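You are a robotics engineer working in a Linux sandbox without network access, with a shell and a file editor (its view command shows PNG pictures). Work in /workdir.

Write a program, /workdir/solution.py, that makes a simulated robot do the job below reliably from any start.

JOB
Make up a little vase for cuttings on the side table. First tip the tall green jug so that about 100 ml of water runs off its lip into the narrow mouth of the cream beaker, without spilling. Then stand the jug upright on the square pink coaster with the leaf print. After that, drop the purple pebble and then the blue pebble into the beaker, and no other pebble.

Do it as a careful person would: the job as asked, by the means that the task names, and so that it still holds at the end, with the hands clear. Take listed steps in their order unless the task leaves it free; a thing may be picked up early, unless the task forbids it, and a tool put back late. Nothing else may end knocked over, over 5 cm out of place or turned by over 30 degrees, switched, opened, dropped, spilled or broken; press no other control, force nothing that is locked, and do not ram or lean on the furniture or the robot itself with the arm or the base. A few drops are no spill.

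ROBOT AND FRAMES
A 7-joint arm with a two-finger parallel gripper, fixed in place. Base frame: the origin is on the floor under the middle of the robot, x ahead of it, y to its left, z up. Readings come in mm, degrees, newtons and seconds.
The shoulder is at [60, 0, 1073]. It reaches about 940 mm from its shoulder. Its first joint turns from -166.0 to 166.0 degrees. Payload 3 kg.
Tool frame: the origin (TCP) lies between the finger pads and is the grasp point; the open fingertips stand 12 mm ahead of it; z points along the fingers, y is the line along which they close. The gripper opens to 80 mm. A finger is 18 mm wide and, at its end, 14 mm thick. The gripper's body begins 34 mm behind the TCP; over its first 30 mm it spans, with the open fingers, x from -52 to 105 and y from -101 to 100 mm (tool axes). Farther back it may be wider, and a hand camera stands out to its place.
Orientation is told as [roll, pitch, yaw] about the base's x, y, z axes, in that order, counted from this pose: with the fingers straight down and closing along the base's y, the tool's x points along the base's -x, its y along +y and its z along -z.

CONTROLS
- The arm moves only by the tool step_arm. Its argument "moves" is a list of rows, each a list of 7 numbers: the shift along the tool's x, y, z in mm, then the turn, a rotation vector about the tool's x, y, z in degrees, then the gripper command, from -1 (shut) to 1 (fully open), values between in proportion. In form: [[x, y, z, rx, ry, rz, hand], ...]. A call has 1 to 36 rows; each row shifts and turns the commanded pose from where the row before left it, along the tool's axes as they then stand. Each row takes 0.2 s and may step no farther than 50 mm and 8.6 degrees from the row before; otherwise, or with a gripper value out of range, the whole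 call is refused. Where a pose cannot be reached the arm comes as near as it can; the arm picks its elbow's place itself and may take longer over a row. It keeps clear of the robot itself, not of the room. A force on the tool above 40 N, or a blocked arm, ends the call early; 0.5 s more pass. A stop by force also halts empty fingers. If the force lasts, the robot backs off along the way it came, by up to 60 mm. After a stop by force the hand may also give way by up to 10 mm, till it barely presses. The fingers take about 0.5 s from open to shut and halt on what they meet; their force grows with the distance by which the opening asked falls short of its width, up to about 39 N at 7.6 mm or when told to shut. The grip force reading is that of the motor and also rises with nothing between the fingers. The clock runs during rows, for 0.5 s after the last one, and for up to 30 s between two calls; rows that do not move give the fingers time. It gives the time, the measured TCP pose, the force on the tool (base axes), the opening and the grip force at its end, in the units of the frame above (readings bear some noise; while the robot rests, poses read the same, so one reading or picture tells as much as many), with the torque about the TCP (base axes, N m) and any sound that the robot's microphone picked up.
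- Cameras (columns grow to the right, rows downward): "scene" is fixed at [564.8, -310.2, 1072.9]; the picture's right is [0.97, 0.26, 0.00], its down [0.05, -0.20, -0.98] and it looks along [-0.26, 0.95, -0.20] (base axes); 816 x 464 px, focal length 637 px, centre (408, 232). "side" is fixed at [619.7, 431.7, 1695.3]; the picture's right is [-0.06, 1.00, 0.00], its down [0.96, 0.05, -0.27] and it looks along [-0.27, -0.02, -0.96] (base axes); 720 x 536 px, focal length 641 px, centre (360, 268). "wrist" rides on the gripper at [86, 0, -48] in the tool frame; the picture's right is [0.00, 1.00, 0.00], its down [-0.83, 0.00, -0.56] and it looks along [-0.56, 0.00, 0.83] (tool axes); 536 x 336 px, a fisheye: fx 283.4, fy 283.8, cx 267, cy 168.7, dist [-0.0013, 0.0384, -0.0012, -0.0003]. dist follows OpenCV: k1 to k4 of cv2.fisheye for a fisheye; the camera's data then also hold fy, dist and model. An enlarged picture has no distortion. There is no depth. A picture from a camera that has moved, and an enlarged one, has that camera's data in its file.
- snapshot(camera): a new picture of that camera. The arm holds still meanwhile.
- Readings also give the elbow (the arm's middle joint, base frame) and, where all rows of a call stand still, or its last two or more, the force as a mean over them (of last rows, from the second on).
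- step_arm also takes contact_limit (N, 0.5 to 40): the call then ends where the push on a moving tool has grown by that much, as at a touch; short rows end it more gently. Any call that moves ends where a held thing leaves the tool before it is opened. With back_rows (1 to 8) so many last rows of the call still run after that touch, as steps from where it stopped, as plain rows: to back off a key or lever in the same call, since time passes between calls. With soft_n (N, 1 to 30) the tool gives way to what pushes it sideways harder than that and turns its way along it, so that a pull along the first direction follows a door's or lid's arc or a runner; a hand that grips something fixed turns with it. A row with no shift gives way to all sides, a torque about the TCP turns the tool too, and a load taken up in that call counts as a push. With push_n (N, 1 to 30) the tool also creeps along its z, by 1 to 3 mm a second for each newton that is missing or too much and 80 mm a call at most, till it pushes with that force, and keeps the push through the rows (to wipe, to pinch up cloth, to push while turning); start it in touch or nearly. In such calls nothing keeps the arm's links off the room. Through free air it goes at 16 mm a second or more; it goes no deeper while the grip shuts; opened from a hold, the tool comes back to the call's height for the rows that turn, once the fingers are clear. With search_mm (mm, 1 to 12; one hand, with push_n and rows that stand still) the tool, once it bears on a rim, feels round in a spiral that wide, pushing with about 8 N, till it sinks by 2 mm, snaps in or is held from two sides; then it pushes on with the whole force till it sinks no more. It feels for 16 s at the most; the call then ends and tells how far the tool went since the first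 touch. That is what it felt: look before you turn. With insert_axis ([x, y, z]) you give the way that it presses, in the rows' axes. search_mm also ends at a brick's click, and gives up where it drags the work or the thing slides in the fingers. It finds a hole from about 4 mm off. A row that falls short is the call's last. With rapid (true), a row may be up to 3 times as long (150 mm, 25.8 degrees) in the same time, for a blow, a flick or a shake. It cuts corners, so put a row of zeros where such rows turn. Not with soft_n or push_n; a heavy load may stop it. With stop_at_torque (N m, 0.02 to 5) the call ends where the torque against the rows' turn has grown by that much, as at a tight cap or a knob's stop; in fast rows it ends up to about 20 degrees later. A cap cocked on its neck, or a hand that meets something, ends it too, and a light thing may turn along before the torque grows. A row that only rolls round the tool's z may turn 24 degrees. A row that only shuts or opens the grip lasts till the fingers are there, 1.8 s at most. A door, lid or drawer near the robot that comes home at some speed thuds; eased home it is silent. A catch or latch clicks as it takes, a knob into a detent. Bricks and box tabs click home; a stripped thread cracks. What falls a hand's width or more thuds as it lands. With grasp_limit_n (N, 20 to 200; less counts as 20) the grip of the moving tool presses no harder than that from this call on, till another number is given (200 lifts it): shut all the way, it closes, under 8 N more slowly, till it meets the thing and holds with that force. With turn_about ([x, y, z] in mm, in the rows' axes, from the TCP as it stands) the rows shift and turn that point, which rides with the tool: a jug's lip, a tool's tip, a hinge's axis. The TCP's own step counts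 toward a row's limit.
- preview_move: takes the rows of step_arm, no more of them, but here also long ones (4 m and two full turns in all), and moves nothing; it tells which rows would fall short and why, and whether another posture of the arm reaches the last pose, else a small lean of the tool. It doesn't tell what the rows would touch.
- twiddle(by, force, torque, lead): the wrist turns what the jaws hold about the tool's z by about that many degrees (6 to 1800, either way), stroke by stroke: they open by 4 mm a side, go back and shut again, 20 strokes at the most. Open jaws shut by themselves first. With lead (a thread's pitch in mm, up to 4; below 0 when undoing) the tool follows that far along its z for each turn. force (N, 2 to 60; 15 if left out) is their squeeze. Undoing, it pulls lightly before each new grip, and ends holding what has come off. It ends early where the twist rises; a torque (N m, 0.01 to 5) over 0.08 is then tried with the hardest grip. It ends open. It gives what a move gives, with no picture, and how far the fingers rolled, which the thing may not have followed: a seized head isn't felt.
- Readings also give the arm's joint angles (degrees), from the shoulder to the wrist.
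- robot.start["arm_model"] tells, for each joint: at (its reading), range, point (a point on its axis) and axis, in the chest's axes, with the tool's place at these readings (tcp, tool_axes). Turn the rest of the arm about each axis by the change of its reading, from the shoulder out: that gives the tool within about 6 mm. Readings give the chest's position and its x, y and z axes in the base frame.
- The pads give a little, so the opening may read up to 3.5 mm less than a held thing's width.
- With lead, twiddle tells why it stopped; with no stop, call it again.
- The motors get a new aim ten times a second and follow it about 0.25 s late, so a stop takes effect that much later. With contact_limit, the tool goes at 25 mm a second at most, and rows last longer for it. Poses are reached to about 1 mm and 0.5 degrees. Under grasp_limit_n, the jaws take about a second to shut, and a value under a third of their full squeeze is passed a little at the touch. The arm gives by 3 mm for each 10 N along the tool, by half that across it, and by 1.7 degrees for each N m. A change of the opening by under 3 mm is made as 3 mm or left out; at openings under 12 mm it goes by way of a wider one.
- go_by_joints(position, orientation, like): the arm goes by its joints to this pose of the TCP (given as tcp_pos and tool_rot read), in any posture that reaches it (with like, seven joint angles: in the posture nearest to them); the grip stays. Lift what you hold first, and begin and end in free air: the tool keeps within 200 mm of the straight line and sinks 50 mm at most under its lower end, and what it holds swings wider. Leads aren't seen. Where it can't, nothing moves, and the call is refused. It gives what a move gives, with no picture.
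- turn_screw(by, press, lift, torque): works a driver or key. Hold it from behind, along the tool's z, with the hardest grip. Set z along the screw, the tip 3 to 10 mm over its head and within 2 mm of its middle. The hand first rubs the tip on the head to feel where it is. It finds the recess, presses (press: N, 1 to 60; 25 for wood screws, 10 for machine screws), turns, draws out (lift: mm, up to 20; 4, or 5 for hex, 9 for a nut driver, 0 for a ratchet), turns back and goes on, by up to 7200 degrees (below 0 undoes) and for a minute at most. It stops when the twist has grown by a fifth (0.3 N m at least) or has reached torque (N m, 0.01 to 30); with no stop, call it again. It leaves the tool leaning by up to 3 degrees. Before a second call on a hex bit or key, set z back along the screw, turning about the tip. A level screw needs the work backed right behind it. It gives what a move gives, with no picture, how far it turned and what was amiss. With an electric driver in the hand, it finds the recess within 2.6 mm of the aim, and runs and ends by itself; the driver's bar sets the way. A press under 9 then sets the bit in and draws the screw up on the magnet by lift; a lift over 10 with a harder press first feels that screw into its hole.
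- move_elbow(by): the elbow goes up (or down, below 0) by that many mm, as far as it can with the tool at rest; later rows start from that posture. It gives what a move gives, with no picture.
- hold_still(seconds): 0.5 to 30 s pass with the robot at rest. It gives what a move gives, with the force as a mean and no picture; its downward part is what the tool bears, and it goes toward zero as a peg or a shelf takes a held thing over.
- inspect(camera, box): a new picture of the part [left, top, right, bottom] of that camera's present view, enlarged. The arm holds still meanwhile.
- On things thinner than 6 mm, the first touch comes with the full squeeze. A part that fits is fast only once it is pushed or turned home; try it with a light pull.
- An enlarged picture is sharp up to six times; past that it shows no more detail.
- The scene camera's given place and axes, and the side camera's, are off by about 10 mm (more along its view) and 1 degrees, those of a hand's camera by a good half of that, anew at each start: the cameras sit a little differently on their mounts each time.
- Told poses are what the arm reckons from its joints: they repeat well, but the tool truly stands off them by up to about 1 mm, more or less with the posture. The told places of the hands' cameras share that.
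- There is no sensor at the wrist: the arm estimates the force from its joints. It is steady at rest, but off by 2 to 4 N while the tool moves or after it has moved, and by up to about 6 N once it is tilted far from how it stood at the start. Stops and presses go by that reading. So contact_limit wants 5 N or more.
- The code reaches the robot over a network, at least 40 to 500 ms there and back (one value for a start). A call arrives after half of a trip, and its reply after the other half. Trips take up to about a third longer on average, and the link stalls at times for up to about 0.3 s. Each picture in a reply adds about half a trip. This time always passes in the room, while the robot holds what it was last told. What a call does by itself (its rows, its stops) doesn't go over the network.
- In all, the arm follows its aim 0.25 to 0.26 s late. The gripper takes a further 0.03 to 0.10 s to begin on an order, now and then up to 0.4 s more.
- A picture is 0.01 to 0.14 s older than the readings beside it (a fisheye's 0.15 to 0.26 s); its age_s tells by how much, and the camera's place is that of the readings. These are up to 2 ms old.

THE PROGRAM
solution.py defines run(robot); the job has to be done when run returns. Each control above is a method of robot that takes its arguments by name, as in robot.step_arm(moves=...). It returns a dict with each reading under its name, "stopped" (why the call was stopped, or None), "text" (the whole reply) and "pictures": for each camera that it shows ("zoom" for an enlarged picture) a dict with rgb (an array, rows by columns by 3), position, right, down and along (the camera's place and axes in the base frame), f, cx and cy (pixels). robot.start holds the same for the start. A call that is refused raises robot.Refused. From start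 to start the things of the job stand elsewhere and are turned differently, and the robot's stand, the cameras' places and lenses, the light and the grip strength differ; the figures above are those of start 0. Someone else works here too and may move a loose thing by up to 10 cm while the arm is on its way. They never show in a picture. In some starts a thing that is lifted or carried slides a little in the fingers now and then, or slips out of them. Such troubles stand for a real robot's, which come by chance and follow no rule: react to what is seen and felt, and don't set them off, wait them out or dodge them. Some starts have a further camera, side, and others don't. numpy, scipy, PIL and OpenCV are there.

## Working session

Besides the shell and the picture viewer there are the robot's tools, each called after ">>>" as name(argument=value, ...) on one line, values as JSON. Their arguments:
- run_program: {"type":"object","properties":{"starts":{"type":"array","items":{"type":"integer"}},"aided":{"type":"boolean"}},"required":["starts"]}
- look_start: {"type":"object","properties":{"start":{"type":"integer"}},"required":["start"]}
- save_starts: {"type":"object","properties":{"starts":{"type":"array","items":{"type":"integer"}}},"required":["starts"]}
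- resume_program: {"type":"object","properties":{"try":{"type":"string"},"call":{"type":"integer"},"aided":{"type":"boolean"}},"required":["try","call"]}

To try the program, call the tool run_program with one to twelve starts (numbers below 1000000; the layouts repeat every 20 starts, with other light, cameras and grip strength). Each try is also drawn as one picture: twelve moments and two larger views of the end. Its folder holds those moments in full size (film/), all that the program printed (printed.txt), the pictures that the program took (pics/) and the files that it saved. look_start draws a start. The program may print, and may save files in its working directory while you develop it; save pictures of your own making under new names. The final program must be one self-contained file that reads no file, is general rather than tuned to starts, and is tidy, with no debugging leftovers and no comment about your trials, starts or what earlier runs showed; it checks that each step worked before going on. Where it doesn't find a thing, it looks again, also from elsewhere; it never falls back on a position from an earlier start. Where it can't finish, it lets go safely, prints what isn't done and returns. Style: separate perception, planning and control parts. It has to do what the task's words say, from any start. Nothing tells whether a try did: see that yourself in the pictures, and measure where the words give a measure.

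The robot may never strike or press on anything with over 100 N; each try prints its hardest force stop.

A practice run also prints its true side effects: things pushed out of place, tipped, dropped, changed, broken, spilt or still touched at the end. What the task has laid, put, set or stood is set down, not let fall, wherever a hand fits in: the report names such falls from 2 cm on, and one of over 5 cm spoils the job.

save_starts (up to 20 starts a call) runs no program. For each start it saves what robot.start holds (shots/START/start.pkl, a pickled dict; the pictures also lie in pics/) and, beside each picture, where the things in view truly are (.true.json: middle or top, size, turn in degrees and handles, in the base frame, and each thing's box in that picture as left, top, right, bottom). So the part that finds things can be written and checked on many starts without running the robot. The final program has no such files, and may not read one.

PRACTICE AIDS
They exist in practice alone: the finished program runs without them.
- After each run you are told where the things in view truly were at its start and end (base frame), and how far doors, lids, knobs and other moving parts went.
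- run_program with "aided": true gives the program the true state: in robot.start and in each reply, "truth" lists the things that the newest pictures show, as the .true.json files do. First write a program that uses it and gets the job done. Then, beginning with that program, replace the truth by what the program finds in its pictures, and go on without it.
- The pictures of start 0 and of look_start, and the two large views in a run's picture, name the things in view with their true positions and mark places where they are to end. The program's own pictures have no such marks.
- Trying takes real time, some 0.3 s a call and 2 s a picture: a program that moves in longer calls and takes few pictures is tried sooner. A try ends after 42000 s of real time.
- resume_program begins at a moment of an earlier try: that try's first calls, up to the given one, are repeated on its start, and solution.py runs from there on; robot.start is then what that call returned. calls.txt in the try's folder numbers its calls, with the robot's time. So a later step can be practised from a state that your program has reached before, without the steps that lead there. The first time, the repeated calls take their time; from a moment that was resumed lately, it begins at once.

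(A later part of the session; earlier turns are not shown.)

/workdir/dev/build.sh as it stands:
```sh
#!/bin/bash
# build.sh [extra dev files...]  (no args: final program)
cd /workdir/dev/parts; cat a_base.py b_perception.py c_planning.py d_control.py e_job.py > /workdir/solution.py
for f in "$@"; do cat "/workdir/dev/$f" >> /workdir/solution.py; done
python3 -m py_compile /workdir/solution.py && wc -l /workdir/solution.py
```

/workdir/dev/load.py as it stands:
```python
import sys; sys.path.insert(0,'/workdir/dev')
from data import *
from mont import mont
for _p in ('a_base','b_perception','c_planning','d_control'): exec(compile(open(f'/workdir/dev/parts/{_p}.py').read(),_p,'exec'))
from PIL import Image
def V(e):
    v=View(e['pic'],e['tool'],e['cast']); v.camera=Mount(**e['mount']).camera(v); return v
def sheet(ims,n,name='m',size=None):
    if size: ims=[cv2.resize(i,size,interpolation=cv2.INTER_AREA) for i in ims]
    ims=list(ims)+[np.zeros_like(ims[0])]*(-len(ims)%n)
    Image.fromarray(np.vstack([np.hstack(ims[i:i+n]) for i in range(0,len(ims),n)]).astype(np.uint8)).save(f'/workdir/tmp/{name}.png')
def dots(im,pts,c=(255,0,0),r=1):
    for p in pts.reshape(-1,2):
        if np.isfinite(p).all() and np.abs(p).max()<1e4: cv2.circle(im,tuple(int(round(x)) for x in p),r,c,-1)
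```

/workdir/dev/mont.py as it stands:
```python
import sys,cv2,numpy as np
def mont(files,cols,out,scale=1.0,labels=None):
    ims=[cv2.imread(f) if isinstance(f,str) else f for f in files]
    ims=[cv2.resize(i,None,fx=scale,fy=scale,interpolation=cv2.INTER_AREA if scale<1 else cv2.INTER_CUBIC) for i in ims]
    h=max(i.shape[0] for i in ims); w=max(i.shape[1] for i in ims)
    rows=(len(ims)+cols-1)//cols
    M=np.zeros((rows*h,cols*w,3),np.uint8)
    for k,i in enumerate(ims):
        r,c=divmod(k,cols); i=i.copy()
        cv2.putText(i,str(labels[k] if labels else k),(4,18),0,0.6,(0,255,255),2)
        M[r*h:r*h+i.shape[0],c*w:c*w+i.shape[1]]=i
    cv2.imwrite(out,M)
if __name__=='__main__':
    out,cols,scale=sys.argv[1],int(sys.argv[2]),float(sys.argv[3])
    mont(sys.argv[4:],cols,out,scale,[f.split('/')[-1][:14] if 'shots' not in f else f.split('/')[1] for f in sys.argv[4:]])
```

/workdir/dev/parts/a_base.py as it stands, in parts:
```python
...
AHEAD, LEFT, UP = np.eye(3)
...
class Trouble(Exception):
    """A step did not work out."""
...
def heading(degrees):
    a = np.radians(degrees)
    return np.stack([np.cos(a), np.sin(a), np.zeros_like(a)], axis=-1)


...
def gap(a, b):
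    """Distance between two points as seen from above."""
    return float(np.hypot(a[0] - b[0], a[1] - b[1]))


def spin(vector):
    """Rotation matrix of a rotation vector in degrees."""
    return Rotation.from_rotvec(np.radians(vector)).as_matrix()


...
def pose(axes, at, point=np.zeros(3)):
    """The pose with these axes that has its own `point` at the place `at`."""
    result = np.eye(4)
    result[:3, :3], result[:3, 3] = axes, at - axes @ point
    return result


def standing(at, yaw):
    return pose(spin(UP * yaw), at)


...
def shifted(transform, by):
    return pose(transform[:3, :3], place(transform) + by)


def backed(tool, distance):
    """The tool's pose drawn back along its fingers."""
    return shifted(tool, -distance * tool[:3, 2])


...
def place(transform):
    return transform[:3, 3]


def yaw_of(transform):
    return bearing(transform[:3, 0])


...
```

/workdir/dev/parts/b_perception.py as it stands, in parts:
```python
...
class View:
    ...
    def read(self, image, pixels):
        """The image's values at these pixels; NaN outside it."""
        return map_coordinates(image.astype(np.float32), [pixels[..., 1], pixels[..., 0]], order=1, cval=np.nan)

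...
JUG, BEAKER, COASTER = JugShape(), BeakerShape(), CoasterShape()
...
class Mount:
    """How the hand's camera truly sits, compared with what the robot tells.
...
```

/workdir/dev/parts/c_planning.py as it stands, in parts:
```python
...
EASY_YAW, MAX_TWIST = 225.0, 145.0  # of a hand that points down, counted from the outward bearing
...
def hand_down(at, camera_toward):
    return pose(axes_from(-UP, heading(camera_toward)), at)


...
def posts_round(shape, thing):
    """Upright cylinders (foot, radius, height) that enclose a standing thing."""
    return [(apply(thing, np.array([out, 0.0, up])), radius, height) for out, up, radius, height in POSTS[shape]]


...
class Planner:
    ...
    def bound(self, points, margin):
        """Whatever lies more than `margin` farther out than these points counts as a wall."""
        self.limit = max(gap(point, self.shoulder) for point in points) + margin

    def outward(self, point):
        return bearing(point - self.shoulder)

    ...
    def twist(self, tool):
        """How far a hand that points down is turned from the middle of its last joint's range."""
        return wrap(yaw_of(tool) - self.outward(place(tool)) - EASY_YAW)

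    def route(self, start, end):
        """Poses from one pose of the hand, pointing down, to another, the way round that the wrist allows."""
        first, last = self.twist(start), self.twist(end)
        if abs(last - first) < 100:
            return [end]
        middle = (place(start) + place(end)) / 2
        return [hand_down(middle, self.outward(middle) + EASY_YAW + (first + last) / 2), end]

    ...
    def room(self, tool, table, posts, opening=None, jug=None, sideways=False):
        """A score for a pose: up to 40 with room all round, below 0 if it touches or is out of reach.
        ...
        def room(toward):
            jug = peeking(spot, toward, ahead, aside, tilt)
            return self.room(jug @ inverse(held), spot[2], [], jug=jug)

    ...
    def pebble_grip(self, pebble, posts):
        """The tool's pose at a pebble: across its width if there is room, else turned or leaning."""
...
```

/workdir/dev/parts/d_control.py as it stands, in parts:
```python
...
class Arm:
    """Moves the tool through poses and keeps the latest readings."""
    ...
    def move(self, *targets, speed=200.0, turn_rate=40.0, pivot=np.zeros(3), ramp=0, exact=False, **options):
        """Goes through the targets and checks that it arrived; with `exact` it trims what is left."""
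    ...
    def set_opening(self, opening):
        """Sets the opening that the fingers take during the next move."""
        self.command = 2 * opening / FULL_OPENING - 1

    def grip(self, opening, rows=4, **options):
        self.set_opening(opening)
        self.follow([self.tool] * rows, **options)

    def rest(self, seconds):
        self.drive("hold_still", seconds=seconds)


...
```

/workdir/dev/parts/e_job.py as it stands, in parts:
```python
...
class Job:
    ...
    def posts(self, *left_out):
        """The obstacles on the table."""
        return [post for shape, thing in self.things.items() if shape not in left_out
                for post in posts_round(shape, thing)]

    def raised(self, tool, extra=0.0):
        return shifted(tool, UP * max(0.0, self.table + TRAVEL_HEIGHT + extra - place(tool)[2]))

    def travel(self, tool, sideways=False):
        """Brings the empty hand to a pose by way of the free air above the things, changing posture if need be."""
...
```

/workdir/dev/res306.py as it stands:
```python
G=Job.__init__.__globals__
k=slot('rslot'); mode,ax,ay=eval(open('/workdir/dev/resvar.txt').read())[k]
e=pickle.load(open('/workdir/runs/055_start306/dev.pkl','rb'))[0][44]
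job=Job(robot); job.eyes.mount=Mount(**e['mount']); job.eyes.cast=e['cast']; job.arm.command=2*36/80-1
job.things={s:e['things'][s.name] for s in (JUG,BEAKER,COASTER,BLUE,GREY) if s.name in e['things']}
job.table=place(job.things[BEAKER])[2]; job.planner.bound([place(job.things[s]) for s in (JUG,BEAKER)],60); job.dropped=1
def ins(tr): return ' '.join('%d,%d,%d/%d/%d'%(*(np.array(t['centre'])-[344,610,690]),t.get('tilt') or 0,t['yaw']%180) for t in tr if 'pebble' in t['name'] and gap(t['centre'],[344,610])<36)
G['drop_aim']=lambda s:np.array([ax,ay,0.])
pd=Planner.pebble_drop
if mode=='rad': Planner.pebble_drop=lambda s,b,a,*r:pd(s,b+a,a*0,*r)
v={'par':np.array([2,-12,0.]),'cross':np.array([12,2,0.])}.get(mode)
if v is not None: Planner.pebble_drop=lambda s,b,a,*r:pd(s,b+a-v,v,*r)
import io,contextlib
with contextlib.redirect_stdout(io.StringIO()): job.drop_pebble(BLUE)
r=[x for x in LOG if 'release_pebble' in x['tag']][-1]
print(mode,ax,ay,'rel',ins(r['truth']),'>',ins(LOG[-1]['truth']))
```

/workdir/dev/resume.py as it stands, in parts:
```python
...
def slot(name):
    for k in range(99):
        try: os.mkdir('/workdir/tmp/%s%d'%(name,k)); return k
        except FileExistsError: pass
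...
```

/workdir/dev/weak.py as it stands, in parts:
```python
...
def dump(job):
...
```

```bash
cd /workdir
cat > dev/res.py <<'E'
k=slot('rslot'); ax,ay,op,tw=eval(open('/workdir/dev/resvar.txt').read())[k]
e=pickle.load(open('/workdir/runs/055_start306/dev.pkl','rb'))[0][44]
job=Job(robot); job.eyes.mount=Mount(**e['mount']); job.eyes.cast=e['cast']; arm=job.arm
job.things={s:e['things'][s.name] for s in (JUG,BEAKER,COASTER,BLUE,GREY) if s.name in e['things']}
job.table=place(job.things[BEAKER])[2]; job.planner.bound([place(job.things[s]) for s in (JUG,BEAKER)],60); P=job.planner
def ins(tr): return ' '.join('%d,%d,%d/%d/%d'%(*(np.array(t['centre'])-[344,610,690]),t.get('tilt') or 0,t['yaw']%180) for t in tr if ('pebble' in t['name'] or 'beaker' in t['name']) and gap(t['centre'],[344,610])<36)
def clock(f,*a,**k):
    t,s=time.time(),arm.readings['time_s']; f(*a,**k); return '%.0f'%((time.time()-t)/(arm.readings['time_s']-s))
arm.set_opening(50); g=P.pebble_grip(job.things[BLUE],job.posts(BLUE)); job.travel(backed(g,30)); arm.move(g,speed=40,exact=True); arm.grip(0,5)
b=place(job.things[BEAKER])+[ax,ay+1,0]
def at(depth): return hand_down(b+UP*(97-depth),-87-tw)
arm.move(shifted(g,UP*125),at(-30),at(-6),speed=110,exact=True)
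Arm.call=_call; Trouble.__init__=_tinit
f0=np.array(arm.readings['force'])
def st(): r=arm.readings; return '%.1f %.1f %s'%(97-(place(arm.tool)[2]-690),r['opening'],np.round(r['force']-f0).astype(int).tolist())
try: arm.move(at(38),speed=25,contact_limit=6)
except Trouble as t: pass
a=st(); w=clock(arm.grip,arm.opening+op,3); c=st(); w2=clock(arm.grip,18,2); d=st()
arm.move(at(-60),speed=60); arm.move(at(-200))
print((ax,ay,op,tw),a,'|',c,w,'|',d,w2,'>',ins(robot.snapshot(camera='wrist')['truth']))
E
echo "[(0,0,3.5,0),(0,0,3.5,90),(1.5,1,3.5,0),(-1.5,1,3.5,90),(-1,-1.5,3.5,0),(1,-1.5,3.5,90),(0,1,3.5,45),(1,0,3.5,135)]" > dev/resvar.txt; rm -rf tmp/rslot*
```

```text
(no output)
```

>>> resume_program(try="055_start306", call=142, aided=true)

```text
start 306: the program ran to its end; ended at 252 s after 10 calls; force stops 0; side effects: my stone is still touched; picture: runs/077_start306/film.png
truly, at the start (base frame, mm): enamel jug middle [526.0, 425.0, 805.0], turned -47.0 degrees; stoneware beaker middle [344.0, 610.0, 732.0], turned -142.0 degrees; printed coaster middle [594.0, 675.0, 692.0], turned -6.0 degrees; polished pebble middle [462.0, 540.0, 699.0], turned 3.0 degrees; polished pebble middle [384.0, 529.0, 699.0], turned 82.0 degrees
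truly, at the end (base frame, mm): enamel jug middle [585.0, 650.0, 810.0], turned 155.0 degrees; stoneware beaker middle [344.0, 609.0, 732.0], turned -142.0 degrees; polished pebble middle [343.0, 609.0, 980.0], turned 97.0 degrees; polished pebble middle [469.0, 719.0, 699.0], turned -135.0 degrees; side table middle [497.0, 564.0, 347.0], turned -135.0 degrees
(0, 0, 3.5, 0) 21.5 24.8 [0, 0, 2] | 21.5 25.2 [-1, 2, 0] 4 | 21.6 24.8 [0, 1, 1] 5 > 0,-1,42/0/38 -1,-1,290/14/97
```

>>> resume_program(try="055_start306", call=142, aided=true)

```text
start 306: the program ran to its end; ended at 253 s after 10 calls; force stops 0; side effects: none; picture: runs/078_start306/film.png
truly, at the start (base frame, mm): enamel jug middle [526.0, 425.0, 805.0], turned -47.0 degrees; stoneware beaker middle [344.0, 610.0, 732.0], turned -142.0 degrees; printed coaster middle [594.0, 675.0, 692.0], turned -6.0 degrees; polished pebble middle [462.0, 540.0, 699.0], turned 3.0 degrees; polished pebble middle [384.0, 529.0, 699.0], turned 82.0 degrees
truly, at the end (base frame, mm): enamel jug middle [585.0, 650.0, 810.0], turned 155.0 degrees; stoneware beaker middle [343.0, 609.0, 732.0], turned -140.0 degrees; polished pebble middle [344.0, 624.0, 706.0], turned 15.0 degrees; polished pebble middle [469.0, 719.0, 699.0], turned -135.0 degrees; side table middle [497.0, 564.0, 347.0], turned -135.0 degrees
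(0, 0, 3.5, 90) 23.4 25.2 [-1, 1, 1] | 20.8 28.6 [-1, 0, 5] 3 | 23.9 18.4 [-2, 0, -1] 2 > -1,-1,42/0/40 0,14,16/146/15
```

```bash
cd /workdir && echo "[(0,0,4.5,0),(1.5,1,4.5,0),(-1.5,1,4.5,90),(-1,-1.5,4.5,0),(1,-1.5,4.5,90),(0,1,4.5,45),(1,0,4.5,135),(0,-2,4.5,90)]" > dev/resvar.txt; rm -rf tmp/rslot*
```

```text
(no output)
```

>>> resume_program(try="055_start306", call=142, aided=true)

```text
start 306: the program ran to its end; ended at 251 s after 10 calls; force stops 0; side effects: none; picture: runs/079_start306/film.png
truly, at the start (base frame, mm): enamel jug middle [526.0, 425.0, 805.0], turned -47.0 degrees; stoneware beaker middle [344.0, 610.0, 732.0], turned -142.0 degrees; printed coaster middle [594.0, 675.0, 692.0], turned -6.0 degrees; polished pebble middle [462.0, 540.0, 699.0], turned 3.0 degrees; polished pebble middle [384.0, 529.0, 699.0], turned 82.0 degrees
truly, at the end (base frame, mm): enamel jug middle [585.0, 650.0, 810.0], turned 155.0 degrees; stoneware beaker middle [344.0, 610.0, 732.0], turned -142.0 degrees; polished pebble middle [340.0, 627.0, 709.0], turned -47.0 degrees; polished pebble middle [469.0, 719.0, 699.0], turned -135.0 degrees; side table middle [497.0, 564.0, 347.0], turned -135.0 degrees
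(0, 0, 4.5, 0) 21.2 25.2 [0, 1, 0] | 18.2 29.9 [-2, 1, 5] 6 | 20.9 17.7 [0, 1, 1] 4 > 0,0,42/0/38 -4,17,19/131/133
```

>>> resume_program(try="055_start306", call=142, aided=true)

```text
start 306: the program ran to its end; ended at 253 s after 10 calls; force stops 0; side effects: spilled 106 ml or g; something was spilt; picture: runs/080_start306/film.png
truly, at the start (base frame, mm): enamel jug middle [526.0, 425.0, 805.0], turned -47.0 degrees; stoneware beaker middle [344.0, 610.0, 732.0], turned -142.0 degrees; printed coaster middle [594.0, 675.0, 692.0], turned -6.0 degrees; polished pebble middle [462.0, 540.0, 699.0], turned 3.0 degrees; polished pebble middle [384.0, 529.0, 699.0], turned 82.0 degrees
truly, at the end (base frame, mm): enamel jug middle [585.0, 650.0, 810.0], turned 155.0 degrees; stoneware beaker middle [346.0, 610.0, 732.0], turned -142.0 degrees; polished pebble middle [350.0, 596.0, 703.0], turned 32.0 degrees; polished pebble middle [334.0, 616.0, 710.0], turned 70.0 degrees; polished pebble middle [469.0, 719.0, 699.0], turned -135.0 degrees; side table middle [497.0, 564.0, 347.0], turned -135.0 degrees
(1.5, 1, 4.5, 0) 18.3 25.2 [-1, 0, 1] | 18.3 29.2 [0, 1, 1] 38 | 18.3 18.4 [-1, 1, 0] 43 > 2,0,42/0/38 6,-14,13/168/32 -10,6,20/48/70
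```

>>> resume_program(try="055_start306", call=142, aided=true)

```text
start 306: the program crashed; ended at 247 s after 6 calls; force stops 1, the hardest at 40 N; side effects: spilled 41 ml or g; something was spilt; picture: runs/081_start306/film.png
truly, at the start (base frame, mm): enamel jug middle [526.0, 425.0, 805.0], turned -47.0 degrees; stoneware beaker middle [344.0, 610.0, 732.0], turned -142.0 degrees; printed coaster middle [594.0, 675.0, 692.0], turned -6.0 degrees; polished pebble middle [462.0, 540.0, 699.0], turned 3.0 degrees; polished pebble middle [384.0, 529.0, 699.0], turned 82.0 degrees
truly, at the end (base frame, mm): enamel jug middle [585.0, 650.0, 810.0], turned 155.0 degrees; stoneware beaker middle [344.0, 610.0, 732.0], turned -140.0 degrees; polished pebble middle [342.0, 624.0, 706.0], turned 32.0 degrees; polished pebble middle [469.0, 719.0, 699.0], turned -135.0 degrees; side table middle [497.0, 564.0, 347.0], turned -135.0 degrees
Traceback (most recent call last):
  File "solution.py", line 1683, in run
    exec(open('/workdir/dev/res.py').read(),dict(globals(),robot=robot))
    ~~~~^^^^^^^^^^^^^^^^^^^^^^^^^^^^^^^^^^^^^^^^^^^^^^^^^^^^^^^^^^^^^^^^
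  File "<string>", line 18, in <module>
  File "<string>", line 8, in clock
  File "solution.py", line 1082, in grip
    self.follow([self.tool] * rows, **options)
    ~~~~~~~~~~~^^^^^^^^^^^^^^^^^^^^^^^^^^^^^^^
  File "solution.py", line 1054, in follow
    self.drive("step_arm", moves=rows[first:first + MAX_ROWS], **options)
    ~~~~~~~~~~^^^^^^^^^^^^^^^^^^^^^^^^^^^^^^^^^^^^^^^^^^^^^^^^^^^^^^^^^^^
  File "solution.py", line 1029, in drive
    raise Trouble(self.readings["stopped"])
<run_path>.Trouble: stopped in row 2: the force on the tool passed its limit at 40 N (the readings are from after the stop); the commanded pose is now the measured one
```

>>> resume_program(try="055_start306", call=142, aided=true)

```text
start 306: the program ran to its end; ended at 252 s after 10 calls; force stops 0; side effects: spilled 105 ml or g; something was spilt; picture: runs/082_start306/film.png
truly, at the start (base frame, mm): enamel jug middle [526.0, 425.0, 805.0], turned -47.0 degrees; stoneware beaker middle [344.0, 610.0, 732.0], turned -142.0 degrees; printed coaster middle [594.0, 675.0, 692.0], turned -6.0 degrees; polished pebble middle [462.0, 540.0, 699.0], turned 3.0 degrees; polished pebble middle [384.0, 529.0, 699.0], turned 82.0 degrees
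truly, at the end (base frame, mm): enamel jug middle [585.0, 650.0, 810.0], turned 155.0 degrees; stoneware beaker middle [343.0, 609.0, 732.0], turned -143.0 degrees; polished pebble middle [345.0, 595.0, 703.0], turned 28.0 degrees; polished pebble middle [351.0, 621.0, 708.0], turned 180.0 degrees; polished pebble middle [469.0, 719.0, 699.0], turned -135.0 degrees; side table middle [497.0, 564.0, 347.0], turned -135.0 degrees
(-1, -1.5, 4.5, 0) 20.3 25.2 [-1, -1, 2] | 18.0 29.9 [-1, 0, 5] 38 | 21.1 17.7 [0, 0, 0] 45 > -1,-1,42/0/37 1,-15,13/167/28 7,11,18/82/0
```

>>> resume_program(try="055_start306", call=142, aided=true)

```text
start 306: the program ran to its end; ended at 253 s after 10 calls; force stops 0; side effects: spilled 103 ml or g; something was spilt; picture: runs/083_start306/film.png
truly, at the start (base frame, mm): enamel jug middle [526.0, 425.0, 805.0], turned -47.0 degrees; stoneware beaker middle [344.0, 610.0, 732.0], turned -142.0 degrees; printed coaster middle [594.0, 675.0, 692.0], turned -6.0 degrees; polished pebble middle [462.0, 540.0, 699.0], turned 3.0 degrees; polished pebble middle [384.0, 529.0, 699.0], turned 82.0 degrees
truly, at the end (base frame, mm): enamel jug middle [585.0, 650.0, 810.0], turned 155.0 degrees; stoneware beaker middle [344.0, 609.0, 732.0], turned -140.0 degrees; polished pebble middle [347.0, 595.0, 703.0], turned 29.0 degrees; polished pebble middle [338.0, 625.0, 706.0], turned 27.0 degrees; polished pebble middle [469.0, 719.0, 699.0], turned -135.0 degrees; side table middle [497.0, 564.0, 347.0], turned -135.0 degrees
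(1, -1.5, 4.5, 90) 23.4 24.8 [0, 2, 1] | 21.0 28.2 [-1, 2, 6] 39 | 24.1 18.4 [0, 0, 0] 43 > 0,-1,42/0/40 3,-15,13/168/29 -6,15,16/125/27
```

>>> resume_program(try="055_start306", call=142, aided=true)

```text
start 306: the program ran to its end; ended at 252 s after 10 calls; force stops 0; side effects: none; picture: runs/084_start306/film.png
truly, at the start (base frame, mm): enamel jug middle [526.0, 425.0, 805.0], turned -47.0 degrees; stoneware beaker middle [344.0, 610.0, 732.0], turned -142.0 degrees; printed coaster middle [594.0, 675.0, 692.0], turned -6.0 degrees; polished pebble middle [462.0, 540.0, 699.0], turned 3.0 degrees; polished pebble middle [384.0, 529.0, 699.0], turned 82.0 degrees
truly, at the end (base frame, mm): enamel jug middle [585.0, 650.0, 810.0], turned 155.0 degrees; stoneware beaker middle [344.0, 610.0, 732.0], turned -141.0 degrees; polished pebble middle [339.0, 622.0, 704.0], turned 18.0 degrees; polished pebble middle [469.0, 719.0, 699.0], turned -135.0 degrees; side table middle [497.0, 564.0, 347.0], turned -135.0 degrees
(0, 1, 4.5, 45) 21.8 24.8 [0, 0, 0] | 19.2 28.2 [1, 0, 7] 5 | 21.8 18.0 [0, 0, 0] 4 > 0,0,42/0/39 -5,12,14/164/18
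```

>>> resume_program(try="055_start306", call=142, aided=true)

```text
start 306: the program ran to its end; ended at 254 s after 10 calls; force stops 0; side effects: spilled 70 ml or g; something was spilt; picture: runs/085_start306/film.png
truly, at the start (base frame, mm): enamel jug middle [526.0, 425.0, 805.0], turned -47.0 degrees; stoneware beaker middle [344.0, 610.0, 732.0], turned -142.0 degrees; printed coaster middle [594.0, 675.0, 692.0], turned -6.0 degrees; polished pebble middle [462.0, 540.0, 699.0], turned 3.0 degrees; polished pebble middle [384.0, 529.0, 699.0], turned 82.0 degrees
truly, at the end (base frame, mm): enamel jug middle [585.0, 650.0, 810.0], turned 155.0 degrees; stoneware beaker middle [346.0, 611.0, 732.0], turned -148.0 degrees; polished pebble middle [342.0, 629.0, 709.0], turned 62.0 degrees; polished pebble middle [469.0, 719.0, 699.0], turned -135.0 degrees; side table middle [497.0, 564.0, 347.0], turned -135.0 degrees
(1, 0, 4.5, 135) 21.7 25.2 [-1, 0, 2] | 19.3 29.6 [0, 1, 4] 40 | 21.7 19.7 [0, 0, 1] 43 > 2,1,42/0/32 -2,19,19/124/62
```

>>> resume_program(try="055_start306", call=142, aided=true)

```text
start 306: the program ran to its end; ended at 253 s after 10 calls; force stops 0; side effects: spilled 22 ml or g; something was spilt; picture: runs/086_start306/film.png
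truly, at the start (base frame, mm): enamel jug middle [526.0, 425.0, 805.0], turned -47.0 degrees; stoneware beaker middle [344.0, 610.0, 732.0], turned -142.0 degrees; printed coaster middle [594.0, 675.0, 692.0], turned -6.0 degrees; polished pebble middle [462.0, 540.0, 699.0], turned 3.0 degrees; polished pebble middle [384.0, 529.0, 699.0], turned 82.0 degrees
truly, at the end (base frame, mm): enamel jug middle [585.0, 650.0, 810.0], turned 155.0 degrees; stoneware beaker middle [343.0, 607.0, 732.0], turned -141.0 degrees; polished pebble middle [343.0, 621.0, 706.0], turned 17.0 degrees; polished pebble middle [469.0, 719.0, 699.0], turned -135.0 degrees; side table middle [497.0, 564.0, 347.0], turned -135.0 degrees
(0, -2, 4.5, 90) 23.4 24.8 [0, 3, 2] | 20.9 28.2 [0, 3, 6] 38 | 23.3 18.4 [-1, 1, 1] 36 > -1,-3,42/0/39 -1,11,16/83/17
```

```bash
cd /workdir
cp dev/res306.py dev/res.py; echo "[('par',-2,14),('par',-3,15),('par',-1,13),('par',-2,15.5),('par',-4,12),('par',0,14),('par',-2,11),('par',-2,10)]" > dev/resvar.txt; rm -rf tmp/rslot*
```

```text
(no output)
```

>>> resume_program(try="055_start306", call=142, aided=true)

```text
start 306: the program ran to its end; ended at 264 s after 23 calls; force stops 0; side effects: spilled 7 ml or g; something was spilt; picture: runs/087_start306/film.png
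truly, at the start (base frame, mm): enamel jug middle [526.0, 425.0, 805.0], turned -47.0 degrees; stoneware beaker middle [344.0, 610.0, 732.0], turned -142.0 degrees; printed coaster middle [594.0, 675.0, 692.0], turned -6.0 degrees; polished pebble middle [462.0, 540.0, 699.0], turned 3.0 degrees; polished pebble middle [384.0, 529.0, 699.0], turned 82.0 degrees
truly, at the end (base frame, mm): enamel jug middle [585.0, 650.0, 810.0], turned 155.0 degrees; stoneware beaker middle [344.0, 610.0, 732.0], turned -142.0 degrees; polished pebble middle [340.0, 622.0, 705.0], turned 13.0 degrees; polished pebble middle [469.0, 719.0, 699.0], turned -135.0 degrees; side table middle [497.0, 564.0, 347.0], turned -135.0 degrees
par -2 14 rel -3,14,95/2/12 > -4,12,15/8/13
```

>>> resume_program(try="055_start306", call=142, aided=true)

```text
start 306: the program ran to its end; ended at 264 s after 23 calls; force stops 0; side effects: none; picture: runs/088_start306/film.png
truly, at the start (base frame, mm): enamel jug middle [526.0, 425.0, 805.0], turned -47.0 degrees; stoneware beaker middle [344.0, 610.0, 732.0], turned -142.0 degrees; printed coaster middle [594.0, 675.0, 692.0], turned -6.0 degrees; polished pebble middle [462.0, 540.0, 699.0], turned 3.0 degrees; polished pebble middle [384.0, 529.0, 699.0], turned 82.0 degrees
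truly, at the end (base frame, mm): enamel jug middle [585.0, 650.0, 810.0], turned 155.0 degrees; stoneware beaker middle [344.0, 609.0, 732.0], turned -142.0 degrees; polished pebble middle [342.0, 623.0, 705.0], turned 7.0 degrees; polished pebble middle [469.0, 719.0, 699.0], turned -135.0 degrees; side table middle [497.0, 564.0, 347.0], turned -135.0 degrees
par -3 15 rel -3,15,96/0/4 > -2,13,15/12/7
```

>>> resume_program(try="055_start306", call=142, aided=true)

```text
start 306: the program ran to its end; ended at 264 s after 23 calls; force stops 0; side effects: spilled 106 ml or g; something was spilt; picture: runs/089_start306/film.png
truly, at the start (base frame, mm): enamel jug middle [526.0, 425.0, 805.0], turned -47.0 degrees; stoneware beaker middle [344.0, 610.0, 732.0], turned -142.0 degrees; printed coaster middle [594.0, 675.0, 692.0], turned -6.0 degrees; polished pebble middle [462.0, 540.0, 699.0], turned 3.0 degrees; polished pebble middle [384.0, 529.0, 699.0], turned 82.0 degrees
truly, at the end (base frame, mm): enamel jug middle [585.0, 650.0, 810.0], turned 155.0 degrees; stoneware beaker middle [344.0, 610.0, 732.0], turned -142.0 degrees; polished pebble middle [347.0, 596.0, 703.0], turned 29.0 degrees; polished pebble middle [329.0, 612.0, 711.0], turned -63.0 degrees; polished pebble middle [469.0, 719.0, 699.0], turned -135.0 degrees; side table middle [497.0, 564.0, 347.0], turned -135.0 degrees
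par -1 13 rel -1,11,96/0/4 > 3,-14,13/168/29 -15,2,21/56/117
```

>>> resume_program(try="055_start306", call=142, aided=true)

```text
start 306: the program ran to its end; ended at 264 s after 23 calls; force stops 0; side effects: spilled 9 ml or g; something was spilt; picture: runs/090_start306/film.png
truly, at the start (base frame, mm): enamel jug middle [526.0, 425.0, 805.0], turned -47.0 degrees; stoneware beaker middle [344.0, 610.0, 732.0], turned -142.0 degrees; printed coaster middle [594.0, 675.0, 692.0], turned -6.0 degrees; polished pebble middle [462.0, 540.0, 699.0], turned 3.0 degrees; polished pebble middle [384.0, 529.0, 699.0], turned 82.0 degrees
truly, at the end (base frame, mm): enamel jug middle [585.0, 650.0, 810.0], turned 155.0 degrees; stoneware beaker middle [343.0, 609.0, 732.0], turned -142.0 degrees; polished pebble middle [342.0, 622.0, 706.0], turned 12.0 degrees; polished pebble middle [469.0, 719.0, 699.0], turned -135.0 degrees; side table middle [497.0, 564.0, 347.0], turned -135.0 degrees
par -2 15.5 rel -3,15,96/0/15 > -2,12,16/14/12
```

>>> resume_program(try="055_start306", call=142, aided=true)

```text
start 306: the program ran to its end; ended at 264 s after 23 calls; force stops 0; side effects: none; picture: runs/091_start306/film.png
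truly, at the start (base frame, mm): enamel jug middle [526.0, 425.0, 805.0], turned -47.0 degrees; stoneware beaker middle [344.0, 610.0, 732.0], turned -142.0 degrees; printed coaster middle [594.0, 675.0, 692.0], turned -6.0 degrees; polished pebble middle [462.0, 540.0, 699.0], turned 3.0 degrees; polished pebble middle [384.0, 529.0, 699.0], turned 82.0 degrees
truly, at the end (base frame, mm): enamel jug middle [585.0, 650.0, 810.0], turned 155.0 degrees; stoneware beaker middle [344.0, 609.0, 732.0], turned -142.0 degrees; polished pebble middle [340.0, 622.0, 705.0], turned 13.0 degrees; polished pebble middle [469.0, 719.0, 699.0], turned -135.0 degrees; side table middle [497.0, 564.0, 347.0], turned -135.0 degrees
par -4 12 rel -5,13,96/0/13 > -4,12,15/4/13
```

>>> resume_program(try="055_start306", call=142, aided=true)

```text
start 306: the program ran to its end; ended at 264 s after 23 calls; force stops 0; side effects: none; picture: runs/092_start306/film.png
truly, at the start (base frame, mm): enamel jug middle [526.0, 425.0, 805.0], turned -47.0 degrees; stoneware beaker middle [344.0, 610.0, 732.0], turned -142.0 degrees; printed coaster middle [594.0, 675.0, 692.0], turned -6.0 degrees; polished pebble middle [462.0, 540.0, 699.0], turned 3.0 degrees; polished pebble middle [384.0, 529.0, 699.0], turned 82.0 degrees
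truly, at the end (base frame, mm): enamel jug middle [585.0, 650.0, 810.0], turned 155.0 degrees; stoneware beaker middle [344.0, 610.0, 732.0], turned -142.0 degrees; polished pebble middle [337.0, 624.0, 707.0], turned 41.0 degrees; polished pebble middle [469.0, 719.0, 699.0], turned -135.0 degrees; side table middle [497.0, 564.0, 347.0], turned -135.0 degrees
par 0 14 rel -1,14,97/1/12 > -7,14,17/93/41
```

```bash
cd /workdir
cat > dev/exp3.py <<'E'
# dev: dry drops of a pebble on the table (layout 6)
VARS=eval(open('/workdir/dev/expvar.txt').read())
def run(robot):
    import pickle
    job=Job(robot); arm=job.arm; P=job.planner; job.table=690.
    def truth(): return robot.snapshot(camera='wrist')['truth']
    def near(at): return min((t for t in truth() if 'pebble' in t['name']),key=lambda t:gap(t['centre'],at))
    cur=dict(centre=[384,529,699],yaw=82,tilt=0); home=np.array([440,640.,690])
    posts=posts_round(JUG,standing(np.array([506.6,406.9,690]),43))+posts_round(BEAKER,standing(np.array([344,610.,690]),0))
    arm.set_opening(50); res={}; rec=[]; first=True; names=list(VARS); fails=0; k=0
    while k<int(open('/workdir/dev/expn.txt').read()) and fails<4:
        v=names[k%len(names)]; o=dict(dict(h=83,up=0,skew=0,pitch=0,roll=0,op=10,x=0),**VARS[v])
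        try:
            p=standing(np.array([*cur['centre'][:2],690.]),cur['yaw'])
            gs=[hand_down(place(p)+UP*(14.5+o['up'])+heading(cur['yaw']+a)*o['x'],cur['yaw']+o['skew']+a) for a in (0,180)]
            g=max(gs,key=lambda g:P.room(g,690,posts,50)-0.05*abs(P.twist(g)))
            test=P.room(g,690,posts,50)>2 and not first
            if not test: g=P.pebble_grip(p,posts)
            if first: job.travel(backed(g,90))
            else: arm.set_opening(50); arm.move(*P.route(arm.tool,shifted(backed(g,40),UP*60)),backed(g,40))
            arm.move(g,speed=60,exact=True); arm.grip(0,3); first=False
            turn=spin(UP*(P.outward(home)+EASY_YAW-yaw_of(g)))
            d=pose(turn,home+UP*(o['h'] if test else 3),place(p))@g
            if test: d=d@pose(spin(LEFT*o['pitch']+AHEAD*o['roll']),np.array([0,0,5.]),np.array([0,0,5.]))
            top=shifted(d,UP*max(0,790-place(d)[2])); up=shifted(g,UP*85)
            arm.move(up,*P.route(up,top),d,speed=120,turn_rate=42,exact=True)
            w=arm.opening; a=near(home)
            arm.grip(min(80,w+o['op']),2); arm.rest(0.8)
        except Trouble as e:
            fails+=1; test=False; arm.grip(50); arm.move(shifted(arm.tool,UP*40))
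        cur=near(home)
        if test: res.setdefault(v,[]).append('%d'%gap(cur['centre'],a['centre'])); rec.append((v,w,a,cur,arm.tool)); k+=1
        if gap(cur['centre'],home)>110 or cur['centre'][2]>701: break
    pickle.dump(rec,open('rec.pkl','wb')); print(len(rec),fails)
    arm.move(job.raised(arm.tool))
E
echo "dict(base={},shallow=dict(up=4),skew=dict(skew=25),long=dict(skew=90),pitch=dict(pitch=15),low=dict(h=12))" > dev/expvar.txt; echo 36 > dev/expn.txt; dev/build.sh exp3.py
cat > tmp/d2.py <<'E'
exec(open('dev/load.py').read())
res={}
for d in sorted(sum([glob.glob(f'runs/{p}_*') for p in sys.argv[1:]],[])):
    try: rec=pickle.load(open(d+'/rec.pkl','rb'))
    except FileNotFoundError: continue
    for v,w,a,c,t in rec: res.setdefault(v,[]).append(gap(c['centre'],a['centre']))
for v,x in res.items(): print(v,len(x),'wild',sum(np.array(x)>9),' '.join('%d'%y for y in sorted(x)[::-1]))
E
```

```text
1663 /workdir/solution.py
```

>>> run_program(starts=[26,46,66,86], aided=true)

```text
start 26: the program crashed; ended at 65 s after 31 calls; force stops 3, the hardest at 77 N; side effects: my stone on the floor; picture: runs/093_start26/film.png
truly, at the start (base frame, mm): enamel jug middle [526.0, 425.0, 805.0], turned -47.0 degrees; stoneware beaker middle [344.0, 610.0, 732.0], turned -142.0 degrees; printed coaster middle [594.0, 675.0, 692.0], turned -6.0 degrees; polished pebble middle [462.0, 540.0, 699.0], turned 3.0 degrees; polished pebble middle [384.0, 529.0, 699.0], turned 82.0 degrees
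truly, at the end (base frame, mm): enamel jug middle [526.0, 425.0, 805.0], turned -47.0 degrees; stoneware beaker middle [339.0, 611.0, 732.0], turned -138.0 degrees; printed coaster middle [594.0, 675.0, 692.0], turned -6.0 degrees; polished pebble middle [462.0, 540.0, 699.0], turned 3.0 degrees; polished pebble middle [247.0, 677.0, 14.0], turned -43.0 degrees; polished pebble middle [469.0, 719.0, 699.0], turned -135.0 degrees; side table middle [497.0, 564.0, 347.0], turned -135.0 degrees
0 4
Traceback (most recent call last):
  File "solution.py", line 1663, in run
    arm.move(job.raised(arm.tool))
    ~~~~~~~~^^^^^^^^^^^^^^^^^^^^^^
  File "solution.py", line 1065, in move
    raise FellShort("the arm fell short of its aim")
<run_path>.FellShort: the arm fell short of its aim

start 46: the program crashed; ended at 75 s after 34 calls; force stops 2, the hardest at 46 N; side effects: my stone tipped; my stone was pushed out of place; picture: runs/093_start46/film.png
truly, at the start (base frame, mm): enamel jug middle [526.0, 425.0, 805.0], turned -47.0 degrees; stoneware beaker middle [344.0, 610.0, 732.0], turned -142.0 degrees; printed coaster middle [594.0, 675.0, 692.0], turned -6.0 degrees; polished pebble middle [462.0, 540.0, 699.0], turned 3.0 degrees; polished pebble middle [384.0, 529.0, 699.0], turned 82.0 degrees
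truly, at the end (base frame, mm): enamel jug middle [526.0, 425.0, 805.0], turned -47.0 degrees; stoneware beaker middle [336.0, 605.0, 732.0], turned -141.0 degrees; printed coaster middle [594.0, 675.0, 692.0], turned -6.0 degrees; polished pebble middle [462.0, 540.0, 699.0], turned 3.0 degrees; polished pebble middle [534.0, 727.0, 699.0], turned 145.0 degrees; polished pebble middle [522.0, 644.0, 699.0], turned 122.0 degrees; side table middle [497.0, 564.0, 347.0], turned -135.0 degrees
0 4
Traceback (most recent call last):
  File "solution.py", line 1663, in run
    arm.move(job.raised(arm.tool))
    ~~~~~~~~^^^^^^^^^^^^^^^^^^^^^^
  File "solution.py", line 1065, in move
    raise FellShort("the arm fell short of its aim")
<run_path>.FellShort: the arm fell short of its aim

start 66: the program ran to its end; ended at 88 s after 45 calls; force stops 4, the hardest at 72 N; side effects: none; picture: runs/093_start66/film.png
truly, at the start (base frame, mm): enamel jug middle [526.0, 425.0, 805.0], turned -47.0 degrees; stoneware beaker middle [344.0, 610.0, 732.0], turned -142.0 degrees; printed coaster middle [594.0, 675.0, 692.0], turned -6.0 degrees; polished pebble middle [462.0, 540.0, 699.0], turned 3.0 degrees; polished pebble middle [385.0, 529.0, 699.0], turned 81.0 degrees
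truly, at the end (base frame, mm): enamel jug middle [526.0, 425.0, 805.0], turned -47.0 degrees; stoneware beaker middle [340.0, 610.0, 732.0], turned -137.0 degrees; printed coaster middle [594.0, 674.0, 692.0], turned -6.0 degrees; polished pebble middle [463.0, 540.0, 699.0], turned 3.0 degrees; polished pebble middle [407.0, 650.0, 699.0], turned -101.0 degrees; polished pebble middle [469.0, 719.0, 699.0], turned -135.0 degrees; side table middle [497.0, 564.0, 347.0], turned -135.0 degrees
2 4

start 86: the program crashed; ended at 69 s after 33 calls; force stops 2, the hardest at 52 N; side effects: my stone tipped; my stone was pushed out of place; picture: runs/093_start86/film.png
truly, at the start (base frame, mm): enamel jug middle [526.0, 425.0, 805.0], turned -47.0 degrees; stoneware beaker middle [344.0, 610.0, 732.0], turned -142.0 degrees; printed coaster middle [594.0, 675.0, 692.0], turned -6.0 degrees; polished pebble middle [462.0, 540.0, 699.0], turned 3.0 degrees; polished pebble middle [384.0, 529.0, 699.0], turned 82.0 degrees
truly, at the end (base frame, mm): enamel jug middle [526.0, 425.0, 805.0], turned -47.0 degrees; stoneware beaker middle [338.0, 610.0, 732.0], turned -141.0 degrees; printed coaster middle [596.0, 675.0, 692.0], turned -6.0 degrees; polished pebble middle [462.0, 540.0, 699.0], turned 3.0 degrees; polished pebble middle [542.0, 673.0, 702.0], turned 89.0 degrees; polished pebble middle [520.0, 659.0, 699.0], turned 127.0 degrees; side table middle [497.0, 564.0, 347.0], turned -135.0 degrees
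0 4
Traceback (most recent call last):
  File "solution.py", line 1663, in run
    arm.move(job.raised(arm.tool))
    ~~~~~~~~^^^^^^^^^^^^^^^^^^^^^^
  File "solution.py", line 1065, in move
    raise FellShort("the arm fell short of its aim")
<run_path>.FellShort: the arm fell short of its aim
```

```bash
cd /workdir && python3 tmp/d2.py $(ls runs | tail -1 | cut -c1-3)
```

```text
base 1 wild 0 1
shallow 1 wild 0 1
```

```bash
cd /workdir && python3 - <<'E'
s=open('dev/exp3.py').read()
s=s.replace("home=np.array([440,640.,690])","home=np.array([490,625.,690])")
s=s.replace("""            turn=spin(UP*(P.outward(home)+EASY_YAW-yaw_of(g)))
            d=pose(turn,home+UP*(o['h'] if test else 3),place(p))@g
""","""            ds=[pose(spin(UP*(P.outward(home)+EASY_YAW+tw-yaw_of(g))),home+UP*(o['h'] if test else 3),place(p))@g for tw in range(-120,121,30)]
            d=max(ds,key=lambda d:min(25,P.room(d,690,posts,50))-0.05*abs(P.twist(d)-P.twist(g)))
""").replace("up=shifted(g,UP*85)","up=shifted(g,UP*95)").replace("790-place","800-place").replace("posts,50)>2","posts,50)>8")
open('dev/exp3.py','w').write(s)
E
dev/build.sh exp3.py
```

```text
1663 /workdir/solution.py
```

>>> run_program(starts=[26,46,66,86], aided=true)

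```text
start 26: the program ran to its end; ended at 115 s after 75 calls; force stops 0; side effects: none; picture: runs/094_start26/film.png
truly, at the start (base frame, mm): enamel jug middle [526.0, 425.0, 805.0], turned -47.0 degrees; stoneware beaker middle [344.0, 610.0, 732.0], turned -142.0 degrees; printed coaster middle [594.0, 675.0, 692.0], turned -6.0 degrees; polished pebble middle [462.0, 540.0, 699.0], turned 3.0 degrees; polished pebble middle [384.0, 529.0, 699.0], turned 82.0 degrees
truly, at the end (base frame, mm): enamel jug middle [526.0, 425.0, 805.0], turned -47.0 degrees; stoneware beaker middle [344.0, 610.0, 732.0], turned -142.0 degrees; printed coaster middle [594.0, 675.0, 692.0], turned -6.0 degrees; polished pebble middle [538.0, 676.0, 702.0], turned 8.0 degrees; polished pebble middle [513.0, 511.0, 699.0], turned -161.0 degrees; polished pebble middle [469.0, 719.0, 699.0], turned -135.0 degrees; side table middle [497.0, 564.0, 347.0], turned -135.0 degrees
7 0

start 46: the program ran to its end; ended at 69 s after 43 calls; force stops 0; side effects: none; picture: runs/094_start46/film.png
truly, at the start (base frame, mm): enamel jug middle [526.0, 425.0, 805.0], turned -47.0 degrees; stoneware beaker middle [344.0, 610.0, 732.0], turned -142.0 degrees; printed coaster middle [594.0, 675.0, 692.0], turned -6.0 degrees; polished pebble middle [462.0, 540.0, 699.0], turned 3.0 degrees; polished pebble middle [384.0, 529.0, 699.0], turned 82.0 degrees
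truly, at the end (base frame, mm): enamel jug middle [526.0, 425.0, 805.0], turned -47.0 degrees; stoneware beaker middle [344.0, 610.0, 732.0], turned -142.0 degrees; printed coaster middle [594.0, 675.0, 692.0], turned -6.0 degrees; polished pebble middle [462.0, 540.0, 699.0], turned 3.0 degrees; polished pebble middle [470.0, 694.0, 705.0], turned -73.0 degrees; polished pebble middle [468.0, 723.0, 699.0], turned -137.0 degrees; side table middle [497.0, 564.0, 347.0], turned -135.0 degrees
4 0

start 66: the program ran to its end; ended at 186 s after 111 calls; force stops 0; side effects: none; picture: runs/094_start66/film.png
truly, at the start (base frame, mm): enamel jug middle [526.0, 425.0, 805.0], turned -47.0 degrees; stoneware beaker middle [344.0, 610.0, 732.0], turned -142.0 degrees; printed coaster middle [594.0, 675.0, 692.0], turned -6.0 degrees; polished pebble middle [462.0, 540.0, 699.0], turned 3.0 degrees; polished pebble middle [385.0, 529.0, 699.0], turned 81.0 degrees
truly, at the end (base frame, mm): enamel jug middle [526.0, 425.0, 805.0], turned -47.0 degrees; stoneware beaker middle [344.0, 610.0, 732.0], turned -142.0 degrees; printed coaster middle [594.0, 675.0, 692.0], turned -6.0 degrees; polished pebble middle [493.0, 643.0, 702.0], turned 15.0 degrees; polished pebble middle [397.0, 597.0, 699.0], turned 107.0 degrees; polished pebble middle [469.0, 719.0, 699.0], turned -135.0 degrees; side table middle [497.0, 564.0, 347.0], turned -135.0 degrees
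9 1

start 86: the program ran to its end; ended at 190 s after 125 calls; force stops 0; side effects: my stone tipped; my stone was pushed out of place; picture: runs/094_start86/film.png
truly, at the start (base frame, mm): enamel jug middle [526.0, 425.0, 805.0], turned -47.0 degrees; stoneware beaker middle [344.0, 610.0, 732.0], turned -142.0 degrees; printed coaster middle [594.0, 675.0, 692.0], turned -6.0 degrees; polished pebble middle [462.0, 540.0, 699.0], turned 3.0 degrees; polished pebble middle [384.0, 529.0, 699.0], turned 82.0 degrees
truly, at the end (base frame, mm): enamel jug middle [526.0, 425.0, 805.0], turned -47.0 degrees; stoneware beaker middle [343.0, 610.0, 732.0], turned -142.0 degrees; printed coaster middle [593.0, 668.0, 692.0], turned -3.0 degrees; polished pebble middle [560.0, 556.0, 702.0], turned -136.0 degrees; polished pebble middle [416.0, 706.0, 699.0], turned 20.0 degrees; polished pebble middle [530.0, 600.0, 702.0], turned -84.0 degrees; side table middle [497.0, 564.0, 347.0], turned -135.0 degrees; clip tuner button middle [383.0, 1059.0, 1008.0], slid to -0.0 (shut 0.0, open 3.0)
truly, parts that move: clip tuner button slides from 0 (shut) to 3 (open) mm: -0 at the start, -0 to -0 on the way, -0 at the end
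9 2
```

```bash
cd /workdir && python3 tmp/d2.py $(ls runs | tail -1 | cut -c1-3)
```

```text
base 7 wild 3 90 69 33 5 4 1 1
shallow 6 wild 1 96 8 3 1 1 0
skew 6 wild 2 45 17 2 1 1 0
long 4 wild 1 70 6 0 0
pitch 3 wild 3 88 56 46
low 3 wild 0 6 2 0
```

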